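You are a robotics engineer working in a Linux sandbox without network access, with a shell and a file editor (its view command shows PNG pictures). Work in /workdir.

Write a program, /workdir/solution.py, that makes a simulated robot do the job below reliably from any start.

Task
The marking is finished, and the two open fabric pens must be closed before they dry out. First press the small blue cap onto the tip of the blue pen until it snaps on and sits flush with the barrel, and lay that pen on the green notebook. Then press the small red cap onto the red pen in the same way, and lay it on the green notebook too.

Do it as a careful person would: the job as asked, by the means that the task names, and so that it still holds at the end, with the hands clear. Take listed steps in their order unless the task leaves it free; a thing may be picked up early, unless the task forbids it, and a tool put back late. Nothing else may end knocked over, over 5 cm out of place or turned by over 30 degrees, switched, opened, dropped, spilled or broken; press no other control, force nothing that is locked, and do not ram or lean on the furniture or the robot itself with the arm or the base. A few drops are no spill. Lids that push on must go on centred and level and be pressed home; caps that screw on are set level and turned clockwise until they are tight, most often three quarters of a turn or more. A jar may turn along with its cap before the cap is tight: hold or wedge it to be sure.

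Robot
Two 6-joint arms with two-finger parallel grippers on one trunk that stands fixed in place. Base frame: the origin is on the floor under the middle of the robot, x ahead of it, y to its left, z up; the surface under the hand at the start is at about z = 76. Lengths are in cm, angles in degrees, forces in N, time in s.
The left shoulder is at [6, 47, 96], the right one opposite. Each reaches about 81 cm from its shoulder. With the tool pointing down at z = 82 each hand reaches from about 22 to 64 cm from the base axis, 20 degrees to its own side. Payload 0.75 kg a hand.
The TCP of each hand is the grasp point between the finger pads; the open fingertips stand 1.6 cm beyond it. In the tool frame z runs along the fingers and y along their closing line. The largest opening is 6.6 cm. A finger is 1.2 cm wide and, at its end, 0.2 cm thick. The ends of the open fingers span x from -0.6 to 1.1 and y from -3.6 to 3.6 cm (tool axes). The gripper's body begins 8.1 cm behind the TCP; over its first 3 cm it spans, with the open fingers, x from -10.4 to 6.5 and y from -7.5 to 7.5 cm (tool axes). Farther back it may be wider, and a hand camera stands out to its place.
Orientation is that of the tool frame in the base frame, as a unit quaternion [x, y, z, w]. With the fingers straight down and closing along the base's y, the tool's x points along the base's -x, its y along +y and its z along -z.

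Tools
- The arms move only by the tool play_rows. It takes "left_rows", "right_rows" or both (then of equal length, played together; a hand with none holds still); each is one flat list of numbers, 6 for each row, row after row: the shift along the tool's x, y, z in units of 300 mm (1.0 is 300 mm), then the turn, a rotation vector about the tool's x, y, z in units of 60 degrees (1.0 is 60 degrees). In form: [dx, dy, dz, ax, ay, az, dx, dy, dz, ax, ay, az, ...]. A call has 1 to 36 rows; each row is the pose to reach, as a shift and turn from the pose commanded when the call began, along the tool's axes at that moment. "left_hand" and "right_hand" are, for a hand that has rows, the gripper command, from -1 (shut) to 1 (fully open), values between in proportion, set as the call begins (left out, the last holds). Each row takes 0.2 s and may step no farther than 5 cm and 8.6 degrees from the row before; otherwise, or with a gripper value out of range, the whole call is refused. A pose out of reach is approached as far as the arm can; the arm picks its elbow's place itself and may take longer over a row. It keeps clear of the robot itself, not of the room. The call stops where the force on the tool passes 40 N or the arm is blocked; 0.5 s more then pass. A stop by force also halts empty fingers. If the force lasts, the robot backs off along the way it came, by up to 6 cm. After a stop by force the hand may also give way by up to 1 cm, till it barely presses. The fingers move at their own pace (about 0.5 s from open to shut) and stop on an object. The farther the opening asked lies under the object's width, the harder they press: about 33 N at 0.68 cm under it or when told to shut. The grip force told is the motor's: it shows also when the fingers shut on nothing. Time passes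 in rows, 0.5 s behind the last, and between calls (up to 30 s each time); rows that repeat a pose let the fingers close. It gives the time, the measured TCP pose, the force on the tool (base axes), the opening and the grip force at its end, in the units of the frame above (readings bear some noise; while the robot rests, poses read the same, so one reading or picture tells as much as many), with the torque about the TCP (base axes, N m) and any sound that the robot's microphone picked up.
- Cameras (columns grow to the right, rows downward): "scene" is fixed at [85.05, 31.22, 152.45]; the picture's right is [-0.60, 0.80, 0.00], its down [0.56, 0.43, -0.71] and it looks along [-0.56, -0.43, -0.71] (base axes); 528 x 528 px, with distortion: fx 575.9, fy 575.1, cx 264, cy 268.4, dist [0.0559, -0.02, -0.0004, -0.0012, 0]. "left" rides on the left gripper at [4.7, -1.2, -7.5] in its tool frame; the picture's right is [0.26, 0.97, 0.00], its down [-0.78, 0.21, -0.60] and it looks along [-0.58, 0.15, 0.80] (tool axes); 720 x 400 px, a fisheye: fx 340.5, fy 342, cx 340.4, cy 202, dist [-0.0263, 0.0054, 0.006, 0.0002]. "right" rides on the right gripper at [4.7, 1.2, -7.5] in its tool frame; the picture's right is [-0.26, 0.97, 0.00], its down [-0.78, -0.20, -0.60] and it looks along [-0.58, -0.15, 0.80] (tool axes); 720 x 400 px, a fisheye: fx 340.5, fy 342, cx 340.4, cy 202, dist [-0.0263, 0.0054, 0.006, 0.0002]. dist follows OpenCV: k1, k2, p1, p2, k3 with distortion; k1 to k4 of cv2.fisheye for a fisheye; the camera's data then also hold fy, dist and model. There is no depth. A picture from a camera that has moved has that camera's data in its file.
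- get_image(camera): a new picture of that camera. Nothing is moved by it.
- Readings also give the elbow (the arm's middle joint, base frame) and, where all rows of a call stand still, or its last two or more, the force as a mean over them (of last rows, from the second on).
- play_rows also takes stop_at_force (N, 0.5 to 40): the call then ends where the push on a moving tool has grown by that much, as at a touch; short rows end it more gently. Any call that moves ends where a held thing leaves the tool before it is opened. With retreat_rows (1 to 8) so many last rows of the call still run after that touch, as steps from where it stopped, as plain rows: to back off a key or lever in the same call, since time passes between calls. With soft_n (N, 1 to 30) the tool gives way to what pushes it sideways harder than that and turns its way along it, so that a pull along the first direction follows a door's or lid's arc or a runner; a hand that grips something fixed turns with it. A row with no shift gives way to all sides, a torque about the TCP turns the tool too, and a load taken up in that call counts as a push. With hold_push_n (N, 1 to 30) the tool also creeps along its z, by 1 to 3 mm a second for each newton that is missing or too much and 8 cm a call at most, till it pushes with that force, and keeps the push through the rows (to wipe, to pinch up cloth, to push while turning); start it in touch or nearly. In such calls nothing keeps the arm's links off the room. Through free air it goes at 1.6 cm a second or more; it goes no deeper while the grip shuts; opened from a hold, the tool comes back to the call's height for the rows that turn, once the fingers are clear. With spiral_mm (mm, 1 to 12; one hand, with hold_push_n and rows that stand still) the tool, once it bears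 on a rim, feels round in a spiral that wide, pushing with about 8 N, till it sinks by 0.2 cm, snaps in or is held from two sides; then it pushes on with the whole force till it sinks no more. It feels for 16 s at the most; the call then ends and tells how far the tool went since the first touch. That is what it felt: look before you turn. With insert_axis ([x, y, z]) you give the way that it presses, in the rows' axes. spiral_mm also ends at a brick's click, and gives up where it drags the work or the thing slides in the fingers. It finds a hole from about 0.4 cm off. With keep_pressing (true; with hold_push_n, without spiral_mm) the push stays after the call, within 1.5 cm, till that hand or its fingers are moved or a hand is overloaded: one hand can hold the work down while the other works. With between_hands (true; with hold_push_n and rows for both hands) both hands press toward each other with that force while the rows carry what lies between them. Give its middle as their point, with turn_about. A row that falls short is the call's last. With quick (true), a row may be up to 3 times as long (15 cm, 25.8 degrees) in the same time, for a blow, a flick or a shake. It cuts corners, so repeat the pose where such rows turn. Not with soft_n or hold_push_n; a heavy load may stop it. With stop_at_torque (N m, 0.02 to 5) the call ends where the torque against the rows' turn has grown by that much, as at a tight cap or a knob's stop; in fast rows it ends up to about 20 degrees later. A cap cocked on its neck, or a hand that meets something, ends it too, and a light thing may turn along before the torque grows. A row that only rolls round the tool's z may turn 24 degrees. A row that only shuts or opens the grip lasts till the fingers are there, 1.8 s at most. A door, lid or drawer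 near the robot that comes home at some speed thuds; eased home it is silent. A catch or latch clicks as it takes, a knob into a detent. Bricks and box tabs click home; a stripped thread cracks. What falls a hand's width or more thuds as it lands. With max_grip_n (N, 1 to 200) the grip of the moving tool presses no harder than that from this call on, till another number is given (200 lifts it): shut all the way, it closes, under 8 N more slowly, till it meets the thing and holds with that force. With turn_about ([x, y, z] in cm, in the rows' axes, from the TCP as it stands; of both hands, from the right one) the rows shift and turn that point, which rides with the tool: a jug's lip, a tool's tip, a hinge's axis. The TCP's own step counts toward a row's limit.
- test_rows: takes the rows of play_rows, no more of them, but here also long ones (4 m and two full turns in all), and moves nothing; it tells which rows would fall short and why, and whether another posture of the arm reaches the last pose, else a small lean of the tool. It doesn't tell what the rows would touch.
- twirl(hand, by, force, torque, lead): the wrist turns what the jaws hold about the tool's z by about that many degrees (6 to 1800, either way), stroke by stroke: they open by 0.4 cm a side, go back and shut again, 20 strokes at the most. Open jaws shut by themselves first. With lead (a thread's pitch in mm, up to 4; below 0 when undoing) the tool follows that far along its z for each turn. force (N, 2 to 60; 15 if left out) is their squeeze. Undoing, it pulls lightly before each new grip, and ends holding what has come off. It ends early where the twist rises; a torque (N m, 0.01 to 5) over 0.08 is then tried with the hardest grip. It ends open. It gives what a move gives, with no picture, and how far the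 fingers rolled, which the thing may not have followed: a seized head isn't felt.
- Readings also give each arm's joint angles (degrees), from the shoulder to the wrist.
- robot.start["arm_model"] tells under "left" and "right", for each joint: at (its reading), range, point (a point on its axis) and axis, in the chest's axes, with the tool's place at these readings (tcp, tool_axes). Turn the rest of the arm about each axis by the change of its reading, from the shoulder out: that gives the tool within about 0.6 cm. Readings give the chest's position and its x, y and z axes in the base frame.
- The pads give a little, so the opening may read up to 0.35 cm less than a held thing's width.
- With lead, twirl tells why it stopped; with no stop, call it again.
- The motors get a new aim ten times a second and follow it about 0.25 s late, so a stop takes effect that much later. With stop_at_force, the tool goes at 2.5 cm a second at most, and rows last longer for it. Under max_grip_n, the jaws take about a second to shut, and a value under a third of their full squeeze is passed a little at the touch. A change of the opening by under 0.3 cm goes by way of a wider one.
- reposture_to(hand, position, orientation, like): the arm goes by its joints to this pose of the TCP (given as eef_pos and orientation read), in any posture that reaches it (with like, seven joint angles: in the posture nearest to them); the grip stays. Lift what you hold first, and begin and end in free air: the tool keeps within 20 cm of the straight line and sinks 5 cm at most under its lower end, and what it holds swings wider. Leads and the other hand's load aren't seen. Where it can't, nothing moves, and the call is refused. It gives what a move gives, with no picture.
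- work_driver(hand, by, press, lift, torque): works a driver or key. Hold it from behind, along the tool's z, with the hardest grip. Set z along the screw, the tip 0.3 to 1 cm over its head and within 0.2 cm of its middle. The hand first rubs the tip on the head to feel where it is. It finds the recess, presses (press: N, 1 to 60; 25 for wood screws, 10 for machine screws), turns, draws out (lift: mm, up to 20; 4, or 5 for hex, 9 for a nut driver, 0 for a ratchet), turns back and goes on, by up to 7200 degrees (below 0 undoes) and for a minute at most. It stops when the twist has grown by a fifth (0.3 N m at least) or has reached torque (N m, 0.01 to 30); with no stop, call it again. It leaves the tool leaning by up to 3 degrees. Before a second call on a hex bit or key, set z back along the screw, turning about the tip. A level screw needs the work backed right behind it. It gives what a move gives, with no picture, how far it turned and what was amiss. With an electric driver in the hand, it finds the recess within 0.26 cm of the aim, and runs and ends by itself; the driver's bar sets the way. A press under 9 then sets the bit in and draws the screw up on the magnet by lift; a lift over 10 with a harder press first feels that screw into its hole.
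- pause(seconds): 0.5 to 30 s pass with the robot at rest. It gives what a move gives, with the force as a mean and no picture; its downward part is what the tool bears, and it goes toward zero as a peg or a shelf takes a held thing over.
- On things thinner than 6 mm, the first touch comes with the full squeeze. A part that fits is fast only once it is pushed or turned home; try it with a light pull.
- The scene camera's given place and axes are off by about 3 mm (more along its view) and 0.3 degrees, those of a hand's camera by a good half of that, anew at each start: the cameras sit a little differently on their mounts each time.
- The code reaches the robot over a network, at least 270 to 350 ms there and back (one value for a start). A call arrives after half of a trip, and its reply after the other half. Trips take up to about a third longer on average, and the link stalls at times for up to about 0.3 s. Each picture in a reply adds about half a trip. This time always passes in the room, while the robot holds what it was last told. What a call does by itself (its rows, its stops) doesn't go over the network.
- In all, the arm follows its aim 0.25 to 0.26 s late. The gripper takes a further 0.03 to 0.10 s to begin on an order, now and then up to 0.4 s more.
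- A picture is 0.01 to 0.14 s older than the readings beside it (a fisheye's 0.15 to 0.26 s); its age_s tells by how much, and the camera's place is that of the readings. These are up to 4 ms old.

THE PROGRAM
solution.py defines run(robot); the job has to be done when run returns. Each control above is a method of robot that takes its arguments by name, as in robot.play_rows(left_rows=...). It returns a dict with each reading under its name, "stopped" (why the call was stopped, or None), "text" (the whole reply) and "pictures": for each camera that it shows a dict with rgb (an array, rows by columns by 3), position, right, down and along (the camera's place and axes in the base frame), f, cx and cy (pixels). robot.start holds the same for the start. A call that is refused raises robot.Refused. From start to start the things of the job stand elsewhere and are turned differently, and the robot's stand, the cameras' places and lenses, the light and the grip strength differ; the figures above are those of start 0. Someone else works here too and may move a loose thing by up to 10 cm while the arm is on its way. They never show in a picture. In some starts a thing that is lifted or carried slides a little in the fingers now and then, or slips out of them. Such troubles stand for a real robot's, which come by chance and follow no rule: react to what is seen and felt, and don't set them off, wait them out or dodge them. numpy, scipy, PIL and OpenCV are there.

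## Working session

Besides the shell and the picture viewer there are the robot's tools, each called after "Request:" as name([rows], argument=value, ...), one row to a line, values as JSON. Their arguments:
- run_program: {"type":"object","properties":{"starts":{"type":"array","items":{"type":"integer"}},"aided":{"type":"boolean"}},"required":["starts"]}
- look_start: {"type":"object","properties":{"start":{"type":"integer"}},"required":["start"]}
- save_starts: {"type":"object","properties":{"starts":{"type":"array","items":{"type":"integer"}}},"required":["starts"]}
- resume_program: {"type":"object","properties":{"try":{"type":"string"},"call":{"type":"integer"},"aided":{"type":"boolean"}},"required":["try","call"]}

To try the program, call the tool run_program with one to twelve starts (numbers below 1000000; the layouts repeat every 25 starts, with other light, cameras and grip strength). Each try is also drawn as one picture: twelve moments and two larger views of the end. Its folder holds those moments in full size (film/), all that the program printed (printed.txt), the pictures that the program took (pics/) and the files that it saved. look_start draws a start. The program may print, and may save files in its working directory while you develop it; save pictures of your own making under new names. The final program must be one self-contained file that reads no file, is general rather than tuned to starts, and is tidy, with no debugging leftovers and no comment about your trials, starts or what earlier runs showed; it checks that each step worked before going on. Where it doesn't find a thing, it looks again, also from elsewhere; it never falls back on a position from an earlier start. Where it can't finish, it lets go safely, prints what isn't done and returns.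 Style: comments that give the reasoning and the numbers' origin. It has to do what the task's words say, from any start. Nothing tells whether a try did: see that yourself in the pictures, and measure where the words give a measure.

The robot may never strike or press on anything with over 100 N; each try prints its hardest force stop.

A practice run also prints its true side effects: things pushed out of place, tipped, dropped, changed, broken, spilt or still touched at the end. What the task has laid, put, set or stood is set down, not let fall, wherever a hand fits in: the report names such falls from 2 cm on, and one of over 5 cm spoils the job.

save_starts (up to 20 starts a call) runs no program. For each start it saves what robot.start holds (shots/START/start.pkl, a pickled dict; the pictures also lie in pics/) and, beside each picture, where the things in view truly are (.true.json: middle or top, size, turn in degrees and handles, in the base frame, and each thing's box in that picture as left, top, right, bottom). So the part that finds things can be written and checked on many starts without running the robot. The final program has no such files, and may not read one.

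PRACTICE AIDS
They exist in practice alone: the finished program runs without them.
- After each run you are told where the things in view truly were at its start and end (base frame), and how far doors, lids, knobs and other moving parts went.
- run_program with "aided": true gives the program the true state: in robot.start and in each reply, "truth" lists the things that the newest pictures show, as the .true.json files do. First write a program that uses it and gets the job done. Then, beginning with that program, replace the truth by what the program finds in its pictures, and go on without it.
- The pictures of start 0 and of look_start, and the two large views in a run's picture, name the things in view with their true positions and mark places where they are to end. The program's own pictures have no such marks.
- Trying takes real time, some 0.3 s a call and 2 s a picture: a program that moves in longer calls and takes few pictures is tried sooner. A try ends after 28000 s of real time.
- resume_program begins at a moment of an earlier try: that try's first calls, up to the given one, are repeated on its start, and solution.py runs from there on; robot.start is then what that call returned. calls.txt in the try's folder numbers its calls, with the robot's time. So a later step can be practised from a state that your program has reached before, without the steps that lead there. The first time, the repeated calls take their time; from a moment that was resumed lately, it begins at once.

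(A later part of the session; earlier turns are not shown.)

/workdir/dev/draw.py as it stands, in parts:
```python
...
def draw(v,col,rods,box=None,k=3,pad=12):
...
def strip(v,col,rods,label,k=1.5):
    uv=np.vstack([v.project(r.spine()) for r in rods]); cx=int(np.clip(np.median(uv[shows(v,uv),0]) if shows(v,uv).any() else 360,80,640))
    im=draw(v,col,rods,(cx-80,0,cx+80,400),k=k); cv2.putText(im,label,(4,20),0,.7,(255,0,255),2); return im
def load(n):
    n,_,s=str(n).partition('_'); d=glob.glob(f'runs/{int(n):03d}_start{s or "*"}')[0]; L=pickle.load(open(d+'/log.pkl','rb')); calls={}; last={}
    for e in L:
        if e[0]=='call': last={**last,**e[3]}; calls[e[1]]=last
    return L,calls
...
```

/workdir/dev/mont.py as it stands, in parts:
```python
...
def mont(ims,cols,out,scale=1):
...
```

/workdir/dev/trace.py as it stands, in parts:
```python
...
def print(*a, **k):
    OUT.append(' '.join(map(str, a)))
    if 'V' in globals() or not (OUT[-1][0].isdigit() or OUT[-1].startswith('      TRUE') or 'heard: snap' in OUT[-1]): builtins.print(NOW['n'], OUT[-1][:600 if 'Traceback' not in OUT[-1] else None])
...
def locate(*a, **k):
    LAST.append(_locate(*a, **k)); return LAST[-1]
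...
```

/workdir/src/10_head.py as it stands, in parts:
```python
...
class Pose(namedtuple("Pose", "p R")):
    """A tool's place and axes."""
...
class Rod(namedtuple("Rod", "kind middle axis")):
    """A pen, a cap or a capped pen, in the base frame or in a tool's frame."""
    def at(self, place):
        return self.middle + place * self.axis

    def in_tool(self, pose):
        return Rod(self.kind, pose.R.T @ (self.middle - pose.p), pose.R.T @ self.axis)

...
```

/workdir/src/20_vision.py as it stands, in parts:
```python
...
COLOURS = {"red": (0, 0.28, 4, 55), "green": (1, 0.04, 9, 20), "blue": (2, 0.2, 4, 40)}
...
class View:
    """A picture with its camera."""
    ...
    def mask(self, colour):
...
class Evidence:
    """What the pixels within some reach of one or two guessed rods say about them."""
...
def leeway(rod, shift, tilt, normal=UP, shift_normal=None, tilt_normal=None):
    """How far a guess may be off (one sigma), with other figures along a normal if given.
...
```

View /tmp/m.png

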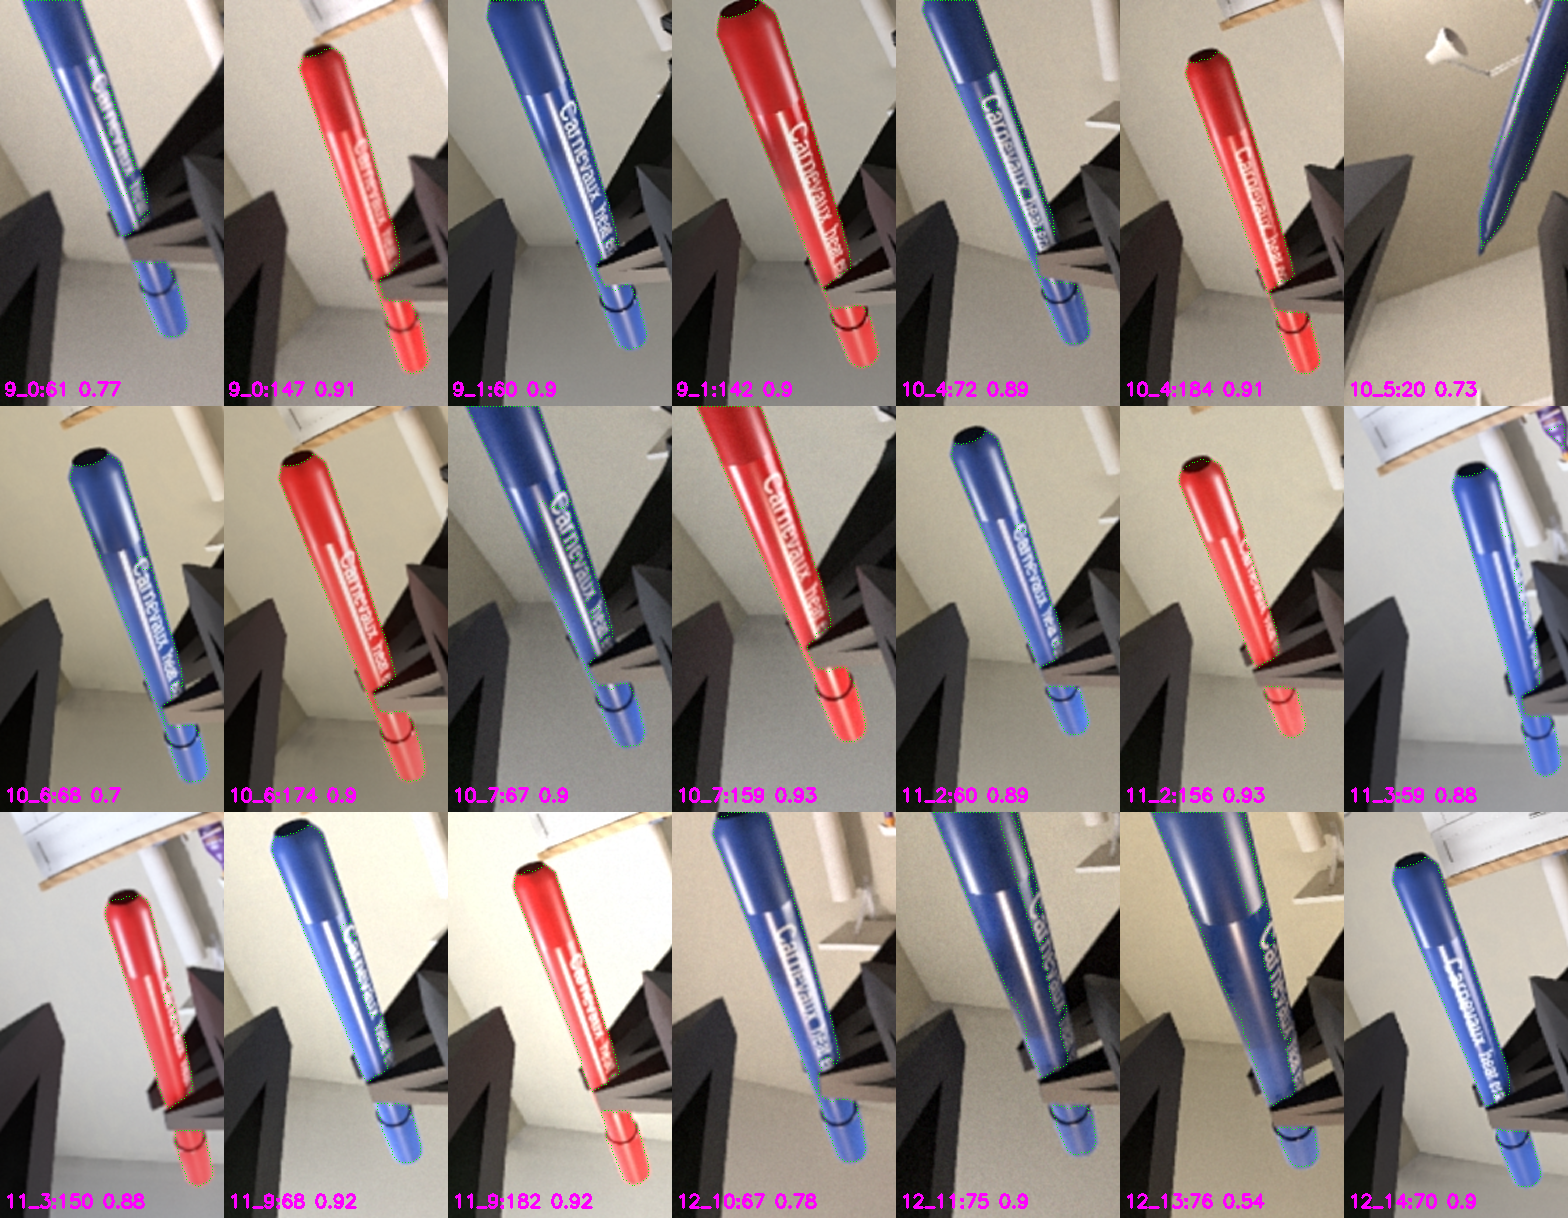

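```bash
cd /workdir && cat > /tmp/t.py <<'EOF'
import glob,re,sys
for f in sorted(glob.glob('src/*.py'))+['dev/draw.py']: exec(open(f).read())
S=pickle.load(open('/tmp/sights.pkl','rb')); ims=[]; cnt={}
def variant(v,col,k):
    v.masks={}; m=v.mask(col)
    rgb=cv2.GaussianBlur(v.rgb.astype(np.float32),(0,0),.9); bright=rgb.max(2)>70
    if k>=3:
        ch=COLOURS[col][0]; ex=rgb[...,ch]-np.delete(rgb,ch,2).max(2)
        if col=='blue': m=m|((ex>6)&(cv2.dilate(m,np.ones((15,15)))>0)&(ex>.5*cv2.dilate(ex,np.ones((3,3)))))
    if k>=2: m=m|(cv2.morphologyEx(m,cv2.MORPH_CLOSE,cv2.getStructuringElement(cv2.MORPH_ELLIPSE,(21,21)))&bright)
    if k>=1: m=m|(ndimage.binary_fill_holes(m)&bright)
    v.masks[col]=m.astype(np.uint8)
for s in S:
    g=Rod(*s['guess']); P=Pose(*s['pose']); run=s['name'].split(':')[0]
    if g.middle[2]<85: continue
    cnt[run]=cnt.get(run,0)+1
    if cnt[run]>4 or run=='11_8' and cnt[run]>1: continue
    v=View(s['pic']); out=[]; R=[]
    for k in range(4):
        variant(v,s['col'],k); sw=2.5 if g.in_tool(P).middle[2]>6 else .6
        m=locate(Evidence(v,s['col'],[g],.5+2.5*sw),g,leeway(g,sw,5,P.R[:,2],1),int(140*sw)); R.append(m.rod)
        out.append(f'{(m.rod.at(-1.7)-g.at(-1.7))@P.R[:,2]:5.2f}[{m.rod.at(-1.7)@[.55,.835,0]:.2f}] {m.agrees:.2f} {m.filled:.2f}')
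    print(f"{s['name']:10} {s['col']:4} {s['width']} {g.in_tool(P).middle[2]:.0f}",' | '.join(out), R[2].in_tool(Pose(*s['grip'])).at(-1.7) if s['grip'] else '')
    if s['name'] in('12_8:72','12_8:76','12_13:72','12_13:74','12_13:76','10_6:68','12_11:75'): ims+=[(strip(v,s['col'],[R[2]],s['name'],1.4)[:420],strip(v,s['col'],[R[3]],s['name'],1.4)[:420])]
mont([i[0] for i in ims]+[i[1] for i in ims],7,'/tmp/m.png')
EOF
python3 /tmp/t.py
```

```text
9_0:59     blue 0.77 8  2.24[21.96] 0.99 0.85 |  2.24[21.96] 0.99 0.85 |  1.51[21.23] 0.99 0.86 | -0.56[19.15] 1.00 0.92 [-0.03  0.37  1.51]
9_0:61     blue 0.77 4 -0.26[20.21] 1.00 0.75 | -0.26[20.21] 1.00 0.75 | -0.28[20.19] 1.00 0.90 | -0.72[19.76] 1.00 0.92 [0.19 0.   0.47]
9_0:145    red  0.91 8 -1.16[18.48] 1.00 0.90 | -1.16[18.48] 1.00 0.90 | -1.16[18.48] 1.00 0.92 | -1.16[18.48] 1.00 0.92 [ 0.45  0.27 -0.26]
9_0:147    red  0.91 4  0.19[19.28] 1.00 0.92 |  0.19[19.28] 1.00 0.92 |  0.19[19.28] 1.00 0.92 |  0.19[19.28] 1.00 0.92 [0.09 0.16 0.54]
9_1:58     blue 0.9 8 -0.82[18.60] 1.00 0.80 | -0.92[18.51] 1.00 0.87 | -1.22[18.21] 1.00 0.89 | -2.10[17.34] 1.00 0.94 [0.26 0.1  0.32]
9_1:60     blue 0.9 4 -1.01[18.35] 1.00 0.78 | -1.01[18.35] 1.00 0.93 | -1.02[18.35] 1.00 0.94 | -1.23[18.14] 1.00 0.95 [0.31 0.02 0.45]
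9_1:140    red  0.9 8 -2.11[17.40] 1.00 0.88 | -2.12[17.39] 1.00 0.91 | -2.12[17.39] 1.00 0.93 | -2.12[17.39] 1.00 0.93 [ 0.58  0.23 -0.64]
9_1:142    red  0.9 4 -1.45[18.29] 1.00 0.89 | -1.45[18.29] 1.00 0.93 | -1.45[18.28] 1.00 0.93 | -1.45[18.28] 1.00 0.93 [0.38 0.1  0.26]
10_4:70    blue 0.89 8  2.63[22.21] 0.97 0.73 |  2.63[22.21] 0.97 0.73 |  1.76[21.35] 0.99 0.78 | -0.03[19.56] 1.00 0.91 [-0.14  0.75  1.41]
10_4:72    blue 0.89 4 -0.02[20.55] 1.00 0.67 | -0.02[20.55] 1.00 0.67 | -0.06[20.52] 1.00 0.92 | -0.54[20.04] 1.00 0.93 [-0.04  0.09  0.58]
10_4:182   red  0.91 8 -0.55[18.93] 1.00 0.91 | -0.55[18.93] 1.00 0.91 | -0.55[18.93] 1.00 0.93 | -0.55[18.93] 1.00 0.93 [0.75 0.36 0.06]
10_4:184   red  0.91 4  0.49[19.67] 1.00 0.91 |  0.49[19.67] 1.00 0.91 |  0.49[19.67] 1.00 0.92 |  0.49[19.67] 1.00 0.92 [0.21 0.17 0.77]
10_5:18    blue 0.73 8  3.24[15.59] 0.99 0.83 |  3.24[15.59] 0.99 0.83 |  3.24[15.59] 0.99 0.83 |  1.40[15.38] 0.99 0.95 [ 3.33 -0.65  3.43]
10_5:20    blue 0.73 4  1.16[16.65] 1.00 0.87 |  1.16[16.65] 1.00 0.87 |  0.81[16.55] 1.00 0.93 |  0.26[16.52] 1.00 0.99 [3.9  0.   1.43]
10_5:134   blue 0.88 9  3.52[22.68] 0.99 0.80 |  3.52[22.68] 0.99 0.80 |  3.52[22.68] 0.99 0.80 |  2.74[21.90] 0.99 0.79 [-0.24 -0.1   2.35]
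10_5:136   blue 0.88 5  2.40[22.54] 1.00 0.84 |  2.40[22.54] 1.00 0.87 |  2.40[22.54] 1.00 0.87 |  1.99[22.12] 0.98 0.90 [ 0.16 -0.11  2.28]
10_6:66    blue 0.7 8 -0.18[19.13] 1.00 0.77 | -0.40[18.90] 1.00 0.82 | -0.56[18.74] 1.00 0.88 | -1.50[17.81] 1.00 0.94 [0.41 0.09 0.18]
10_6:68    blue 0.7 4 -0.32[18.99] 1.00 0.74 | -0.33[18.99] 1.00 0.90 | -0.33[18.99] 1.00 0.92 | -0.72[18.59] 1.00 0.95 [ 0.14 -0.03  0.43]
10_6:172   red  0.9 8 -1.59[17.63] 1.00 0.92 | -1.59[17.63] 1.00 0.92 | -1.60[17.63] 1.00 0.94 | -1.60[17.63] 1.00 0.94 [ 0.47  0.19 -0.11]
10_6:174   red  0.9 4 -0.17[18.18] 1.00 0.88 | -0.17[18.18] 1.00 0.93 | -0.17[18.18] 1.00 0.94 | -0.17[18.18] 1.00 0.94 [0.15 0.01 0.43]
10_7:65    blue 0.9 8  0.22[19.67] 0.98 0.88 |  0.22[19.67] 0.98 0.88 | -0.15[19.30] 0.99 0.91 | -2.43[17.03] 1.00 0.94 [0.26 0.   1.6 ]
10_7:67    blue 0.9 4 -1.40[18.14] 1.00 0.72 | -1.40[18.14] 1.00 0.76 | -1.41[18.14] 1.00 0.93 | -1.86[17.75] 1.00 0.95 [0.29 0.05 0.43]
10_7:157   red  0.93 8 -2.34[17.11] 1.00 0.92 | -2.41[17.04] 1.00 0.92 | -2.41[17.04] 1.00 0.92 | -2.41[17.04] 1.00 0.92 [ 0.73 -0.02 -0.35]
10_7:159   red  0.93 4 -1.18[17.80] 1.00 0.91 | -1.18[17.80] 1.00 0.93 | -1.18[17.80] 1.00 0.93 | -1.18[17.80] 1.00 0.93 [0.77 0.07 0.41]
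11_2:58    blue 0.89 8  2.87[22.33] 0.99 0.81 |  2.75[22.20] 0.99 0.81 |  2.34[21.80] 1.00 0.83 |  0.54[20.00] 1.00 0.89 [-0.51  0.16  1.87]
11_2:60    blue 0.89 4  0.62[21.15] 1.00 0.72 |  0.58[21.11] 1.00 0.78 |  0.56[21.09] 1.00 0.80 |  0.17[20.69] 1.00 0.82 [-0.06  0.1   1.15]
11_2:154   red  0.93 8  1.32[20.69] 1.00 0.85 |  1.32[20.69] 1.00 0.85 |  1.27[20.65] 1.00 0.88 |  1.27[20.65] 1.00 0.88 [-1.65  0.18  1.29]
11_2:156   red  0.93 4  0.77[20.45] 1.00 0.74 |  0.77[20.45] 1.00 0.77 |  0.77[20.45] 1.00 0.77 |  0.77[20.45] 1.00 0.77 [-0.78  0.03  1.12]
11_3:57    blue 0.88 8  0.74[20.04] 0.99 0.85 |  0.74[20.04] 0.99 0.85 |  0.72[20.02] 1.00 0.88 | -0.92[18.37] 1.00 0.94 [ 0.48 -0.74  0.45]
11_3:59    blue 0.88 4  0.62[20.34] 1.00 0.90 |  0.62[20.34] 1.00 0.90 |  0.58[20.30] 1.00 0.92 | -1.07[18.61] 0.99 0.95 [ 0.04 -0.34  0.7 ]
11_3:148   red  0.88 8  0.62[20.00] 0.99 0.82 |  0.62[20.00] 0.99 0.82 |  0.45[19.82] 0.99 0.83 |  0.45[19.82] 0.99 0.83 [ 0.7  -0.67  0.67]
11_3:150   red  0.88 4  0.46[19.96] 1.00 0.87 |  0.46[19.96] 1.00 0.89 |  0.45[19.95] 1.00 0.90 |  0.45[19.95] 1.00 0.90 [ 0.1  -0.31  0.72]
11_8:66    blue None 8  1.70[21.19] 0.99 0.63 |  1.70[21.19] 0.99 0.63 |  1.61[21.10] 0.99 0.64 |  0.93[20.42] 0.97 0.71 
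11_9:66    blue 0.92 8  2.19[21.58] 1.00 0.85 |  2.19[21.58] 1.00 0.85 |  1.98[21.37] 1.00 0.87 | -0.40[19.00] 1.00 0.93 [0.23 0.19 1.65]
11_9:68    blue 0.92 4  0.19[20.35] 1.00 0.78 |  0.18[20.35] 1.00 0.83 |  0.10[20.26] 1.00 0.88 | -0.42[19.74] 1.00 0.93 [0.35 0.02 0.54]
11_9:180   red  0.92 8 -0.45[18.94] 1.00 0.90 | -0.45[18.94] 1.00 0.90 | -0.51[18.88] 1.00 0.93 | -0.51[18.88] 1.00 0.93 [0.56 0.35 0.13]
11_9:182   red  0.92 4  0.52[19.68] 1.00 0.86 |  0.52[19.68] 1.00 0.91 |  0.52[19.68] 1.00 0.91 |  0.52[19.68] 1.00 0.91 [0.13 0.1  0.91]
12_10:65   blue 0.78 8  1.27[20.86] 0.99 0.67 |  1.27[20.86] 0.99 0.67 | -0.44[19.15] 1.00 0.89 | -1.06[18.54] 1.00 0.92 [-0.03  0.07  0.65]
12_10:67   blue 0.78 4 -0.81[19.17] 1.00 0.72 | -0.81[19.17] 1.00 0.93 | -0.81[19.17] 1.00 0.94 | -1.10[18.88] 1.00 0.95 [-0.14  0.01  0.66]
12_11:71   blue 0.9 8  1.81[21.49] 0.99 0.86 |  1.81[21.49] 0.99 0.86 |  1.64[21.32] 0.99 0.89 | -0.41[19.27] 1.00 0.92 [ 0.14 -0.61  0.19]
12_11:73   blue 0.9 8  0.95[22.43] 0.97 0.85 |  0.93[22.41] 0.97 0.88 |  0.70[22.20] 0.98 0.87 | -2.09[19.53] 1.00 0.91 [-0.02 -1.13  1.09]
12_11:75   blue 0.9 4 -0.76[21.70] 0.96 0.75 | -0.76[21.70] 0.97 0.90 | -2.09[20.43] 1.00 0.88 | -2.50[20.04] 1.00 0.92 [ 0.07 -0.71 -0.71]
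12_13:72   blue 0.54 8  1.94[21.77] 0.98 0.87 |  1.94[21.77] 0.98 0.87 |  1.69[21.52] 1.00 0.87 | -0.56[19.26] 1.00 0.92 [0.33 0.1  0.8 ]
12_13:74   blue 0.54 8  0.64[22.33] 0.95 0.84 |  0.56[22.25] 0.96 0.87 | -0.13[21.60] 0.98 0.86 | -2.62[19.25] 1.00 0.93 [-0.13 -0.24  0.94]
12_13:76   blue 0.54 4 -1.37[21.12] 0.95 0.79 | -1.37[21.12] 0.95 0.91 | -2.71[19.83] 1.00 0.89 | -3.15[19.41] 1.00 0.94 [ 0.47  0.08 -0.93]
12_13:78   blue 0.54 4 -0.03[21.31] 0.95 0.80 | -0.04[21.31] 0.95 0.89 | -1.21[20.18] 0.99 0.86 | -2.03[19.40] 1.00 0.94 [ 0.5   0.07 -0.57]
12_14:66   blue 0.9 8  0.17[19.62] 0.99 0.81 |  0.15[19.60] 1.00 0.85 |  0.01[19.45] 1.00 0.90 | -0.96[18.49] 1.00 0.95 [0.17 0.34 0.78]
12_14:68   blue 0.9 8 -0.42[19.22] 1.00 0.85 | -0.43[19.21] 1.00 0.89 | -0.43[19.21] 1.00 0.90 | -0.94[18.66] 1.00 0.90 [0.09 0.3  0.52]
12_14:70   blue 0.9 4  0.23[19.48] 1.00 0.81 |  0.23[19.48] 1.00 0.91 |  0.23[19.48] 1.00 0.91 | -0.02[19.22] 1.00 0.93 [-0.08  0.02  0.76]
12_8:72    blue None 8  2.21[21.79] 0.99 0.62 |  2.21[21.79] 0.99 0.62 |  2.19[21.76] 0.99 0.63 |  1.05[20.62] 0.97 0.68 
12_8:74    blue None 8  0.60[22.59] 0.85 0.59 |  0.18[22.24] 0.88 0.69 | -2.82[19.69] 1.00 0.85 | -3.73[18.93] 1.00 0.87 
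12_8:76    blue None 9  0.81[23.66] 0.86 0.89 |  0.81[23.66] 0.86 0.89 | -1.19[21.86] 0.94 0.89 | -3.45[19.82] 0.97 0.93 
12_8:78    blue None 8  1.92[24.24] 0.64 0.60 |  0.47[23.15] 0.79 0.74 | -1.70[21.21] 0.97 0.86 | -3.05[20.06] 0.99 0.89 
```

View /tmp/m.png

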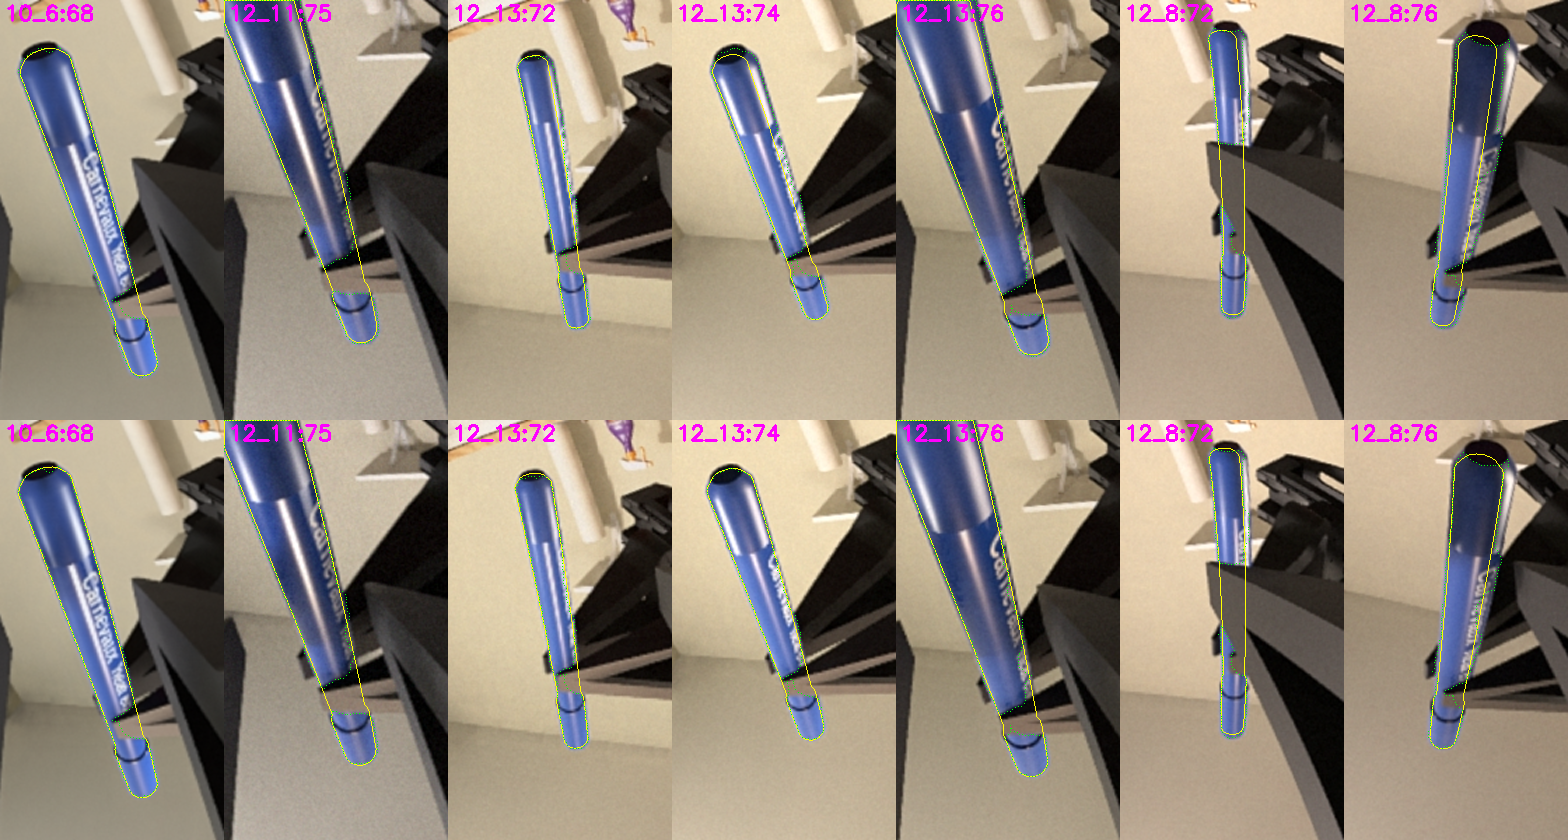

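```bash
cd /workdir && ls && wc -l src/*.py && cat src/*.py | sed -n 1,520p
```

```text
dev
pics
runs
shots
solution.py
src
start0
  112 src/10_head.py
  273 src/20_vision.py
  237 src/30_arm.py
  565 src/40_job.py
 1187 total
"""Cap the blue and then the red fabric pen and lay each on the green notebook.

One hand takes the pen and holds it tip up; the other sets the cap on from above
and presses until the snap is heard, then takes the barrel and lays the pen down.

The hands truly lie millimetres and degrees from where they are read, but that
offset hardly changes over a short way. So every fine move aims at what the
hand's own camera has just measured, and the readings only steer the last bit.
Lengths are in cm and angles in degrees.
"""
from collections import namedtuple
from itertools import product

import cv2
import numpy as np
from numpy.linalg import norm
from scipy import ndimage
from scipy.linalg import block_diag
from scipy.spatial.transform import Rotation

TABLE = 76.0              # height of the work surface, from the robot's description
BOOK_TOP = TABLE + 1.35   # the notebook is 21 x 15.5 x 1.35
BOOK_SIZE = np.array([21.0, 15.5])
X, Y, UP = np.eye(3)
# Where a barrel sits in the fingers: in the middle of their ends (x = -0.6 to 1.1)
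# and a little more than its radius behind their tips (z = 1.6).
PADS = np.array([0.25, 0.0, 0.9])

# Pens and caps are bodies of revolution, given as convex parts, each a list of
# (place along the axis, radius) as measured in close-ups. The axis runs from
# tail to tip, and in a cap from its mouth to its closed end.
NIB, SHOULDER, CAP_HALF, CAP_RADIUS = 6.75, 4.1, 1.7, 0.62
CAPPED_MIDDLE = (SHOULDER + 2 * CAP_HALF - NIB) / 2
BARREL = [(-NIB, 0.38), (-6.55, 0.52), (SHOULDER, 0.52)]
SHAPES = {
    "pen": [BARREL, [(3.0, 0.4), (5.5, 0.4), (6.25, 0.12)], [(5.5, 0.1), (NIB, 0.08)]],
    "cap": [[(-CAP_HALF, CAP_RADIUS), (CAP_HALF, CAP_RADIUS)]],
    "capped": [BARREL, [(SHOULDER, CAP_RADIUS), (SHOULDER + 2 * CAP_HALF, CAP_RADIUS)]],
}
MOUTH = [(-CAP_HALF, CAP_RADIUS)]


class Setback(Exception):
    """A step did not work; the job goes on from what the hands now hold."""


# ---------------------------------------------------------------- geometry

def unit(v):
    return np.asarray(v, float) / norm(v)


def flat(v):
    """The horizontal part of a vector."""
    return np.array([v[0], v[1], 0.0])


def across(v, axis):
    """The part of v at right angles to a unit axis."""
    return v - axis * (v @ axis)


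def turn(vector):
    return Rotation.from_rotvec(vector, degrees=True).as_matrix()


def turn_vector(matrix):
    return Rotation.from_matrix(matrix).as_rotvec(degrees=True)


def axes(first, second):
    """Right-handed axes (as columns): the first as given, the second as near as can be."""
    first = unit(first)
    second = unit(across(np.asarray(second, float), first))
    return np.column_stack([first, second, np.cross(first, second)])


class Pose(namedtuple("Pose", "p R")):
    """A tool's place and axes."""

    def shifted(self, by):
        return Pose(self.p + by, self.R)

    def backed(self, by):
        return self.shifted(-by * self.R[:, 2])


class Rod(namedtuple("Rod", "kind middle axis")):
    """A pen, a cap or a capped pen, in the base frame or in a tool's frame."""

    def at(self, place):
        return self.middle + place * self.axis

    def in_tool(self, pose):
        return Rod(self.kind, pose.R.T @ (self.middle - pose.p), pose.R.T @ self.axis)

    def in_base(self, pose):
        return Rod(self.kind, pose.p + pose.R @ self.middle, pose.R @ self.axis)

    def changed(self, change):
        return Rod(self.kind, self.middle + change[:3], unit(self.axis + change[3:]))

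    def spine(self):
        """Points along the axis from end to end."""
        parts = SHAPES[self.kind]
        return np.linspace(self.at(parts[0][0][0]), self.at(parts[-1][-1][0]), 15)

    @property
    def stands(self):
        return abs(self.axis[2]) > 0.7


# ------------------------------------------------------------------ seeing

# A pixel has a colour if that channel exceeds both others by a share of itself
# plus a floor for the grain, or by the ceiling (pale, glossy spots). Red needs
# the largest share because the room is warm in tone; glare bleaches the notebook.
COLOURS = {"red": (0, 0.28, 4, 55), "green": (1, 0.04, 9, 20), "blue": (2, 0.2, 4, 40)}

# How well a rod explains a picture: the share of the colour near it that lies inside
# its silhouette, the share of the silhouette that has that colour, and the fit's cost.
Match = namedtuple("Match", "rod agrees filled cost")


def pure_red(rgb, excess):
    """Where red has as much blue in it as green, judged against the picture's greys.

    As a share of the red's excess, crimson cloth has 0.15 or more blue over, wood 0.45 under.
    """
    _, green, blue = np.moveaxis(rgb + 1, 2, 0)
    top = rgb.max(axis=2)
    grey = (np.ptp(rgb, axis=2) < 0.35 * top) & (top > 25) & (top < 230)
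    cast = np.quantile(np.append((blue / green)[grey], 1), 0.8)   # most greys here are warm
    tint = blue / cast - green
    return ndimage.binary_opening((tint > -0.45 * excess) & (tint < 0.12 * excess))


class View:
    """A picture with its camera."""

    def __init__(self, picture):
        self.rgb = np.asarray(picture["rgb"])
        self.eye = np.array(picture["position"], float)
        self.R = axes(picture["right"], picture["down"])
        self.f = picture["f"]
        self.K = np.array([[self.f, 0, picture["cx"]],
                           [0, picture.get("fy", self.f), picture["cy"]], [0, 0, 1.0]])
        self.dist = np.array(picture.get("dist", np.zeros(5)), float)
        self.lens = cv2.fisheye if picture.get("model") == "fisheye" else cv2
        self.masks = {}

    def project(self, points):
        local = (np.reshape(points, (-1, 3)) - self.eye) @ self.R
        none = np.zeros(3)
        return self.lens.projectPoints(local[:, None], none, none, self.K, self.dist)[0][:, 0]

    def rays(self, pixels):
        pixels = np.array(pixels, float).reshape(-1, 1, 2)
        plane = self.lens.undistortPoints(pixels, self.K, self.dist)[:, 0]
        rays = np.column_stack([plane, np.ones(len(plane))]) @ self.R.T
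        return rays / norm(rays, axis=1, keepdims=True)

    def at_height(self, pixels, z):
        rays = self.rays(pixels)
        return self.eye + rays * ((z - self.eye[2]) / np.minimum(rays[:, 2:], -0.05))

    def mask(self, colour):
        if colour not in self.masks:
            channel, share, floor, ceiling = COLOURS[colour]
            rgb = cv2.GaussianBlur(self.rgb.astype(np.float32), (0, 0), 0.9)
            excess = rgb[..., channel] - np.delete(rgb, channel, axis=2).max(axis=2)
            mask = excess > np.minimum(share * rgb[..., channel] + floor, ceiling)
            if colour == "red":
                mask &= pure_red(rgb, excess)
            if colour == "green":   # the notebook is bright, its glow on the fingers dim
                mask &= rgb[..., channel] > 90
            # A blurred edge truly lies where the colour has fallen to about half.
            mask &= excess > 0.5 * cv2.dilate(excess, np.ones((5, 5)))
            # What a pen throws on the fingers beside it has a fifth of its colour.
            mask &= excess > 0.22 * cv2.dilate(excess, np.ones((61, 61)))
            # Closing bridges the glints and the lettering on a barrel.
            brush = cv2.getStructuringElement(cv2.MORPH_ELLIPSE, (5, 5))
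            self.masks[colour] = cv2.morphologyEx(mask.astype(np.uint8), cv2.MORPH_CLOSE, brush)
        return self.masks[colour]

    def outlines(self, colour):
        """The border pixels of each patch of a colour."""
        found = cv2.findContours(self.mask(colour), cv2.RETR_EXTERNAL, cv2.CHAIN_APPROX_NONE)[0]
        return [outline[:, 0] for outline in found if cv2.contourArea(outline) >= 12]


SUPPORT_ANGLES = np.radians(np.linspace(-90, 90, 13))


def clearance(eye, rays, rod, parts=None):
    """By how many cm each ray misses the rod, or some parts of it (a hit: below 0).

    Seen along a ray, each ring of the rod is an ellipse and a convex part is their
    hull; the distance to a hull is the largest one over its supporting lines.
    """
    offset = eye - rod.middle
    cos = rays @ rod.axis
    sin = np.sqrt(np.maximum(1 - cos ** 2, 1e-6))
    beside = np.abs(rays @ np.cross(rod.axis, offset)) / sin
    along = (offset @ rod.axis - cos * (rays @ offset)) / sin
    c, s = np.cos(SUPPORT_ANGLES)[:, None], np.sin(SUPPORT_ANGLES)[:, None]
    ray_reach = c * beside + s * along
    ring_shift, ring_reach = s * sin, np.sqrt(c ** 2 + (s * cos) ** 2)

    def to_part(part):
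        reach = np.max([place * ring_shift + radius * ring_reach for place, radius in part], axis=0)
        return (ray_reach - reach).max(axis=0)

    return np.min([to_part(part) for part in parts or SHAPES[rod.kind]], axis=0)


class Evidence:
    """What the pixels within some reach of one or two guessed rods say about them."""

    # The cost of a square cm of colour left outside the silhouette, where being off the
    # guess by one sigma costs 1: clear edges then win, faint ones leave the guess alone.
    TRUST = 30

    def __init__(self, view, colour, guesses, reach):
        spines = np.vstack([rod.spine() for rod in guesses])
        pixel_size = np.zeros(view.rgb.shape[:2], np.float32)   # in cm, where a rod may be
        for centre, size in zip(view.project(spines), norm(spines - view.eye, axis=1) / view.f):
            centre = np.clip(centre, -2000, 2000).astype(int).tolist()
            cv2.circle(pixel_size, centre, int((reach + 0.8) / size), float(size), -1)
        pixel_size[0, 0] = size   # never none
        # An even scatter (the R2 pattern) of 6000 pixels stands for them all.
        row, column = np.nonzero(pixel_size)
        share = min(1.0, 6000 / len(row))
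        chosen = (0.7549 * row + 0.5698 * column) % 1 < share
        pixels = row[chosen], column[chosen]
        self.eye, self.rays = view.eye, view.rays(np.column_stack(pixels[::-1]))
        self.pixel = pixel_size[pixels]
        self.coloured = view.mask(colour)[pixels] > 0
        self.cover = (view.mask("green")[pixels] > 0) | (view.rgb[pixels][:, 1] > 225)
        bright = np.clip((view.rgb[pixels].max(axis=1) - 50.0) / 60, 0, 1)
        # Two layers: the silhouette, and a cap's mouth, which shows as a black disc. Other
        # colours say less than the rod's own (fingers, glints), and dark ones least (shadow).
        self.wanted = np.array([self.coloured, ~self.coloured & (bright == 0)], float)
        weights = [np.where(self.coloured, 1.0, 0.15 + 0.35 * bright), np.where(self.coloured, 0.4, 0.25)]
        self.weights = self.pixel * np.sqrt(np.array(weights) * self.TRUST / share)
        self.known = {}

    def misses(self, rod):
        """Each ray's clearance from a rod and from its mouth; a fit asks for many twice."""
        key = rod.kind, *rod.middle, *rod.axis
            self.known[key] = misses = np.full(self.wanted.shape, np.inf)
            misses[0] = clearance(self.eye, self.rays, rod)
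            if rod.kind == "cap" and (self.eye - rod.at(-CAP_HALF)) @ rod.axis < 0:
                misses[1] = clearance(self.eye, self.rays, rod, [MOUTH])

    def misfits(self, rods, blur):
        """Each pixel's weighted error, for silhouettes with an edge blurred by some cm."""
        misses = np.min([self.misses(rod) for rod in rods], axis=0)
        # The heavier weight inside would push the edge out by about a third of the blur.
        inside = 0.5 - 0.5 * np.tanh(misses / np.maximum(blur, self.pixel) - 0.3)
        return (self.weights * (inside - self.wanted)).ravel()

    def judge(self, rod, cost=0.0, hidden_by=None):
        miss = self.misses(rod)[0]
        if hidden_by:
            miss = np.where(self.misses(hidden_by)[0] < 0.05, np.inf, miss)
        near, on, inside = (np.sum(self.coloured & (miss < by)) for by in (1, 0.05 + self.pixel, 0))
        return Match(rod, on / (1 + near), inside / (1 + np.sum(miss < 0)), cost)

    def on_cover(self, rod):
        """Whether all round the rod is the notebook's green, or its white lettering and glare."""
        ring = np.abs(self.misses(rod)[0] - 0.6) < 0.3
        return np.sum(self.cover & ring) > 0.75 * np.sum(ring)


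def leeway(rod, shift, tilt, normal=UP, shift_normal=None, tilt_normal=None):
    """How far a guess may be off (one sigma), with other figures along a normal if given.

    The six rows are the changes of the rod's middle and axis for five parameters.
    """
    along = np.outer(normal, normal)
    spread = np.zeros((6, 5))
    spread[:3, :3] = shift * (np.eye(3) - along) + (shift_normal or shift) * along
    sideways = axes(rod.axis, np.eye(3)[np.argmin(np.abs(rod.axis))])[:, 1:]
    tilts = tilt * (np.eye(3) - along) + (tilt_normal or tilt) * along
    spread[3:, 3:] = np.radians(tilts) @ sideways
    return spread


def fit(misfits, count, probes):
    """The parameters (each expected at 0, sigma 1) with the least misfit, and its cost.

    The first five are also started from the best two of so many random probes.
    """
    def cost(x, blur):
        return np.sum(misfits(x, blur) ** 2) + x @ x

    def refine(x, blurs):
        for blur in blurs:
            misfit = misfits(x, blur)
            slope = np.array([misfits(x + d, blur) - misfit for d in 0.005 * np.eye(count)]) / 0.005
            # Against a sharp mask, Gauss-Newton steps come out half as long again.
            x = x - np.linalg.solve(1.6 * slope @ slope.T + np.eye(count), slope @ misfit + x)
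        return x

    scatter = np.random.default_rng(0).normal(size=(probes, count)) * (np.arange(count) < 5)
    tries = [np.zeros(count)] + sorted(scatter, key=lambda x: cost(x, 0.3))[:2]
    best = min((refine(x, (0.3, 0.2, 0.15, 0.12, 0.1)) for x in tries), key=lambda x: cost(x, 0.1))
    best = refine(best, (0.1, 0.07, 0.07, 0.05, 0.05, 0.04, 0.04))
    return best, cost(best, 0.04)


def locate(evidence, guess, spread, probes=0):
    """Find a rod within the leeway of a guess."""
    best, cost = fit(lambda x, blur: evidence.misfits([guess.changed(spread @ x)], blur), 5, probes)
    return evidence.judge(guess.changed(spread @ best), cost)


def resting_match(view, colour, kind, outline, ground=TABLE):
    """The resting rod of a kind that best explains a patch; or None."""
    points = view.at_height(outline, ground + 0.55)
    way = np.linalg.svd(points - points.mean(axis=0), full_matrices=False)[2][0]
    spans = (points - points.mean(axis=0)) @ np.column_stack([way, np.cross(way, UP)])
    length, width = np.ptp(spans, axis=0)
    middle = points.mean(axis=0) + way * (spans[:, 0].max() - length / 2)
    # Seen from aside, a standing cap covers up to 9 of the table behind it.
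    if not (0.6 < width < 3.5 and (1 < length < 9 if kind == "cap" else 10 < length < 19)):
        return None
    guesses = [Rod(kind, middle, way), Rod(kind, middle, -way)]
    evidence = Evidence(view, colour, guesses[:1], 1.5)
    if ground == TABLE and evidence.on_cover(guesses[0]):
        return resting_match(view, colour, kind, outline, BOOK_TOP)
    if kind == "cap":
        guesses.append(Rod(kind, view.at_height(outline.mean(axis=0), ground + CAP_HALF)[0], UP))
    # Height and level are known but for the camera's own error.
    matches = [locate(evidence, guess, leeway(guess, 1.0, 3 if guess.stands else 15, UP, 0.4, 3))
               for guess in guesses]
    # From afar, a standing cap looks like one that lies pointing away; it is the likelier.
    return min(matches, key=lambda match: match.cost - 3 * match.rod.stands)


def resting_rods(view, colour, kind, near, reach):
    """The rods of a colour and kind that rest within reach of a point, the nearest first."""
    matches = [resting_match(view, colour, kind, outline) for outline in view.outlines(colour)]
    rods = [m.rod for m in matches if m and m.agrees > 0.85 and m.filled > 0.6]
    rods.sort(key=lambda rod: norm(rod.middle - near))
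    return [rod for rod in rods if norm(rod.middle - near) < reach]


class Book(namedtuple("Book", "middle R size area")):
    """The rectangle round the area that has been seen of the notebook, its long side first."""

    @classmethod
    def around(cls, points):
        area = cv2.contourArea(cv2.convexHull(points[:, :2].astype(np.float32)))

        def boxed(yaw):
            R = turn(yaw * UP)
            low, high = (points @ R).min(axis=0), (points @ R).max(axis=0)
            return cls(R @ (low + high) / 2, R, (high - low)[:2], area)

        def waste(book):
            # Three corners fit two equal boxes; the one along the diagonal is too long.
            return np.prod(book.size + 3 * np.maximum(book.size - BOOK_SIZE, 0))

        return min(map(boxed, range(0, 180, 2)), key=waste)

    @property
    def whole(self):
        """Whether all four corners have been seen; its sides make it look 0.8 larger."""
        return np.abs(self.size - BOOK_SIZE - 0.8).max() < 2 and self.area > 0.8 * np.prod(self.size)

    def margins(self, points):
        """How far inside the edge each point lies."""
        return (BOOK_SIZE / 2 - np.abs((points - self.middle) @ self.R)[:, :2]).min(axis=1)


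def green_points(view):
    """The border of all green on the table; the notebook's sides show below its top."""
    patches = [view.at_height(outline, BOOK_TOP - 0.5) for outline in view.outlines("green")]
    patches = [p for p in patches if np.ptp(p, axis=0).max() > 3 and np.abs(p).max() < 110]
    return np.vstack(patches + [np.empty((0, 3))])


# ------------------------------------------------------------------ moving

OPEN, AJAR = 6.6, 3.0   # openings: to see between the fingers, and to go round a rod
STRAIGHT = np.column_stack([-UP, Y, X])   # the tool's axes on a level forearm, wrist at zero


class Arm:
    """One arm: where it is, where it was sent, and what it holds."""

    def __init__(self, robot, readings, side):
        self.robot, self.readings, self.side = robot, readings, side
        model = robot.start["arm_model"][side]
        joints = np.array([model["point"][i] for i in (1, 3, 5)] + [model["tcp"]], float)
        self.shoulder = joints[0] + robot.start["chest position"]
        self.upper, self.fore, self.hand = norm(np.diff(joints, axis=0), axis=1)
        self.mirror = np.array([1, np.sign(self.shoulder[1]), 1])   # y toward its own side
        self.aim = self.pose      # the pose last commanded
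        self.lead = -0.7 * UP     # how far a command must lie beyond its goal
        self.held = None          # the rod in the fingers, in the tool's frame
        self.other = None

    @property
    def pose(self):
        turned = Rotation.from_quat(self.readings[self.side + "_orientation"])
        return Pose(np.array(self.readings[self.side + "_eef_pos"], float), turned.as_matrix())

    @property
    def opening(self):
        return self.readings[self.side + "_grip_width"]

    def outward(self, point):
        return unit(flat(point - self.shoulder))

    def sideways(self, point):
        return np.cross(UP, self.outward(point))

    def hanging(self, point):
        """The pose at a point with the fingers down and the wrist's roll at zero."""
        return Pose(point, axes(-self.outward(point), self.sideways(point)))

    def forearm(self, pose):
        """The forearm's axes, with the elbow up, and the distance from shoulder to wrist."""
        way = pose.backed(self.hand).p - self.shoulder
        stretch = norm(way)
        cos = (stretch ** 2 + self.fore ** 2 - self.upper ** 2) / (2 * stretch * self.fore)
        slope = np.arccos(min(cos, 1.0)) - np.arcsin(way[2] / stretch)
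        return Rotation.from_euler("ZY", [np.arctan2(way[1], way[0]), slope]).as_matrix(), stretch

    def wrist(self, pose):
        """The wrist's twist, bend and roll, in the posture with the least twist."""
        relative = self.forearm(pose)[0].T @ pose.R @ STRAIGHT.T
        angles = Rotation.from_matrix(relative).as_euler("XYX", degrees=True)
        if abs(angles[0]) > 90:
            angles = angles * [1, -1, 1] - np.sign(angles) * [180, 0, 180]
        return angles

    def strain(self, pose):
        """A price for a pose, on a par with degrees of lean; infinite if out of reach."""
        stretch = self.forearm(pose)[1]
        twist, bend, roll = self.wrist(pose)
        # The joints' ranges less a margin. A straight wrist cannot turn sideways, and near
        # the full stretch of 60.6 the joints' friction reads as a force that stops the call.
        if not (20 < stretch < 57.8 and abs(twist) < 75 and abs(roll) < 168
                and -98 < bend < 120 and abs(bend) > 10):
            return np.inf
        return 4 * max(0, stretch - 54) ** 2 + max(0, 25 - abs(bend)) + max(0, abs(roll) - 155)

    def path(self, goal):
        """Rows along a straight line, with the wrist's joints turning evenly.

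        Turning the tool itself evenly could flip the wrist where it passes straight.
        """
        start = self.aim
        first, last = self.wrist(start), self.wrist(goal)
        count = 1 + int(max(norm(goal.p - start.p) / 3.5, np.abs(last - first).max() / 7))
        while True:
            poses = [start]
            for share in np.arange(1, count) / count:
                angles = first + share * (last - first)
                bent = Rotation.from_euler("XYX", angles, degrees=True).as_matrix() @ STRAIGHT
                pose = Pose(start.p + share * (goal.p - start.p), poses[-1].R)
                for _ in range(20):   # the forearm's slope depends in turn on the tool's axes
                    change = turn_vector(self.forearm(pose)[0] @ bent @ pose.R.T)
                    pose = Pose(pose.p, turn(0.7 * change) @ pose.R)
                poses.append(pose)
            poses.append(goal)
            largest = max(norm(turn_vector(a.R.T @ b.R)) for a, b in zip(poses, poses[1:]))
            if largest < 8:   # a row may turn by 8.6
                return poses[1:]
            if count > 100:
                raise Setback(f"the {self.side} arm has no smooth way there")
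            count = 1 + int(count * largest / 7.5)

    def play(self, poses, opening=None):
        """Go through these poses; return what was heard on the way."""
        heard = ""
        for first in range(0, len(poses), 20):   # so a call turns by less than half a turn
            batch, (p, R) = poses[first:first + 20], self.aim
            rows = [(R.T @ (to.p - p) / 30, turn_vector(R.T @ to.R) / 60) for to in batch]
            order = {self.side + "_rows": np.ravel(rows).tolist()}
            if opening is not None:
                order[self.side + "_hand"] = 2 * opening / OPEN - 1
            reply = self.robot.play_rows(**order)
            self.readings.update(reply)
            heard += str(reply.get("heard", ""))
            # After a stop or a shortfall, rows count from where the arm got to.
            short = norm(batch[-1].p - self.pose.p) > 2 and "out of reach" in reply["text"]
            self.aim = self.pose if reply["stopped"] or short else batch[-1]
            self.check_grip()
            if reply["stopped"] or short:
                raise Setback(f"the {self.side} arm stopped: {reply['stopped'] or 'out of reach'}")
        return heard

    def check_grip(self):
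        # A barrel or cap reads about 1, empty fingers read 0.
        if self.held and self.opening < 0.4:
            self.held = None
            raise Setback(f"the {self.side} hand has lost what it held")

    def shift(self, by, opening=None, row_length=2.0):
        count = 1 + int(norm(by) / row_length)
        return self.play([self.aim.shifted(by * (i + 1) / count) for i in range(count)], opening)

    def travel(self, goal, opening=None):
        """Go to a pose in free air, first rising over the standing caps if need be."""
        if self.pose.p[2] < TABLE + 7:
            self.shift((TABLE + 9 - self.aim.p[2]) * UP)
        self.play(self.path(goal) + [goal], opening)

    def settle(self, goal, back=UP, tolerance=0.2, opening=None):
        """Bring the readings to a pose, coming from the given direction.

        Friction leaves the tool off its command, but by much the same whenever it comes
        the same way. So each try makes the same detour and leads by the last miss.
```

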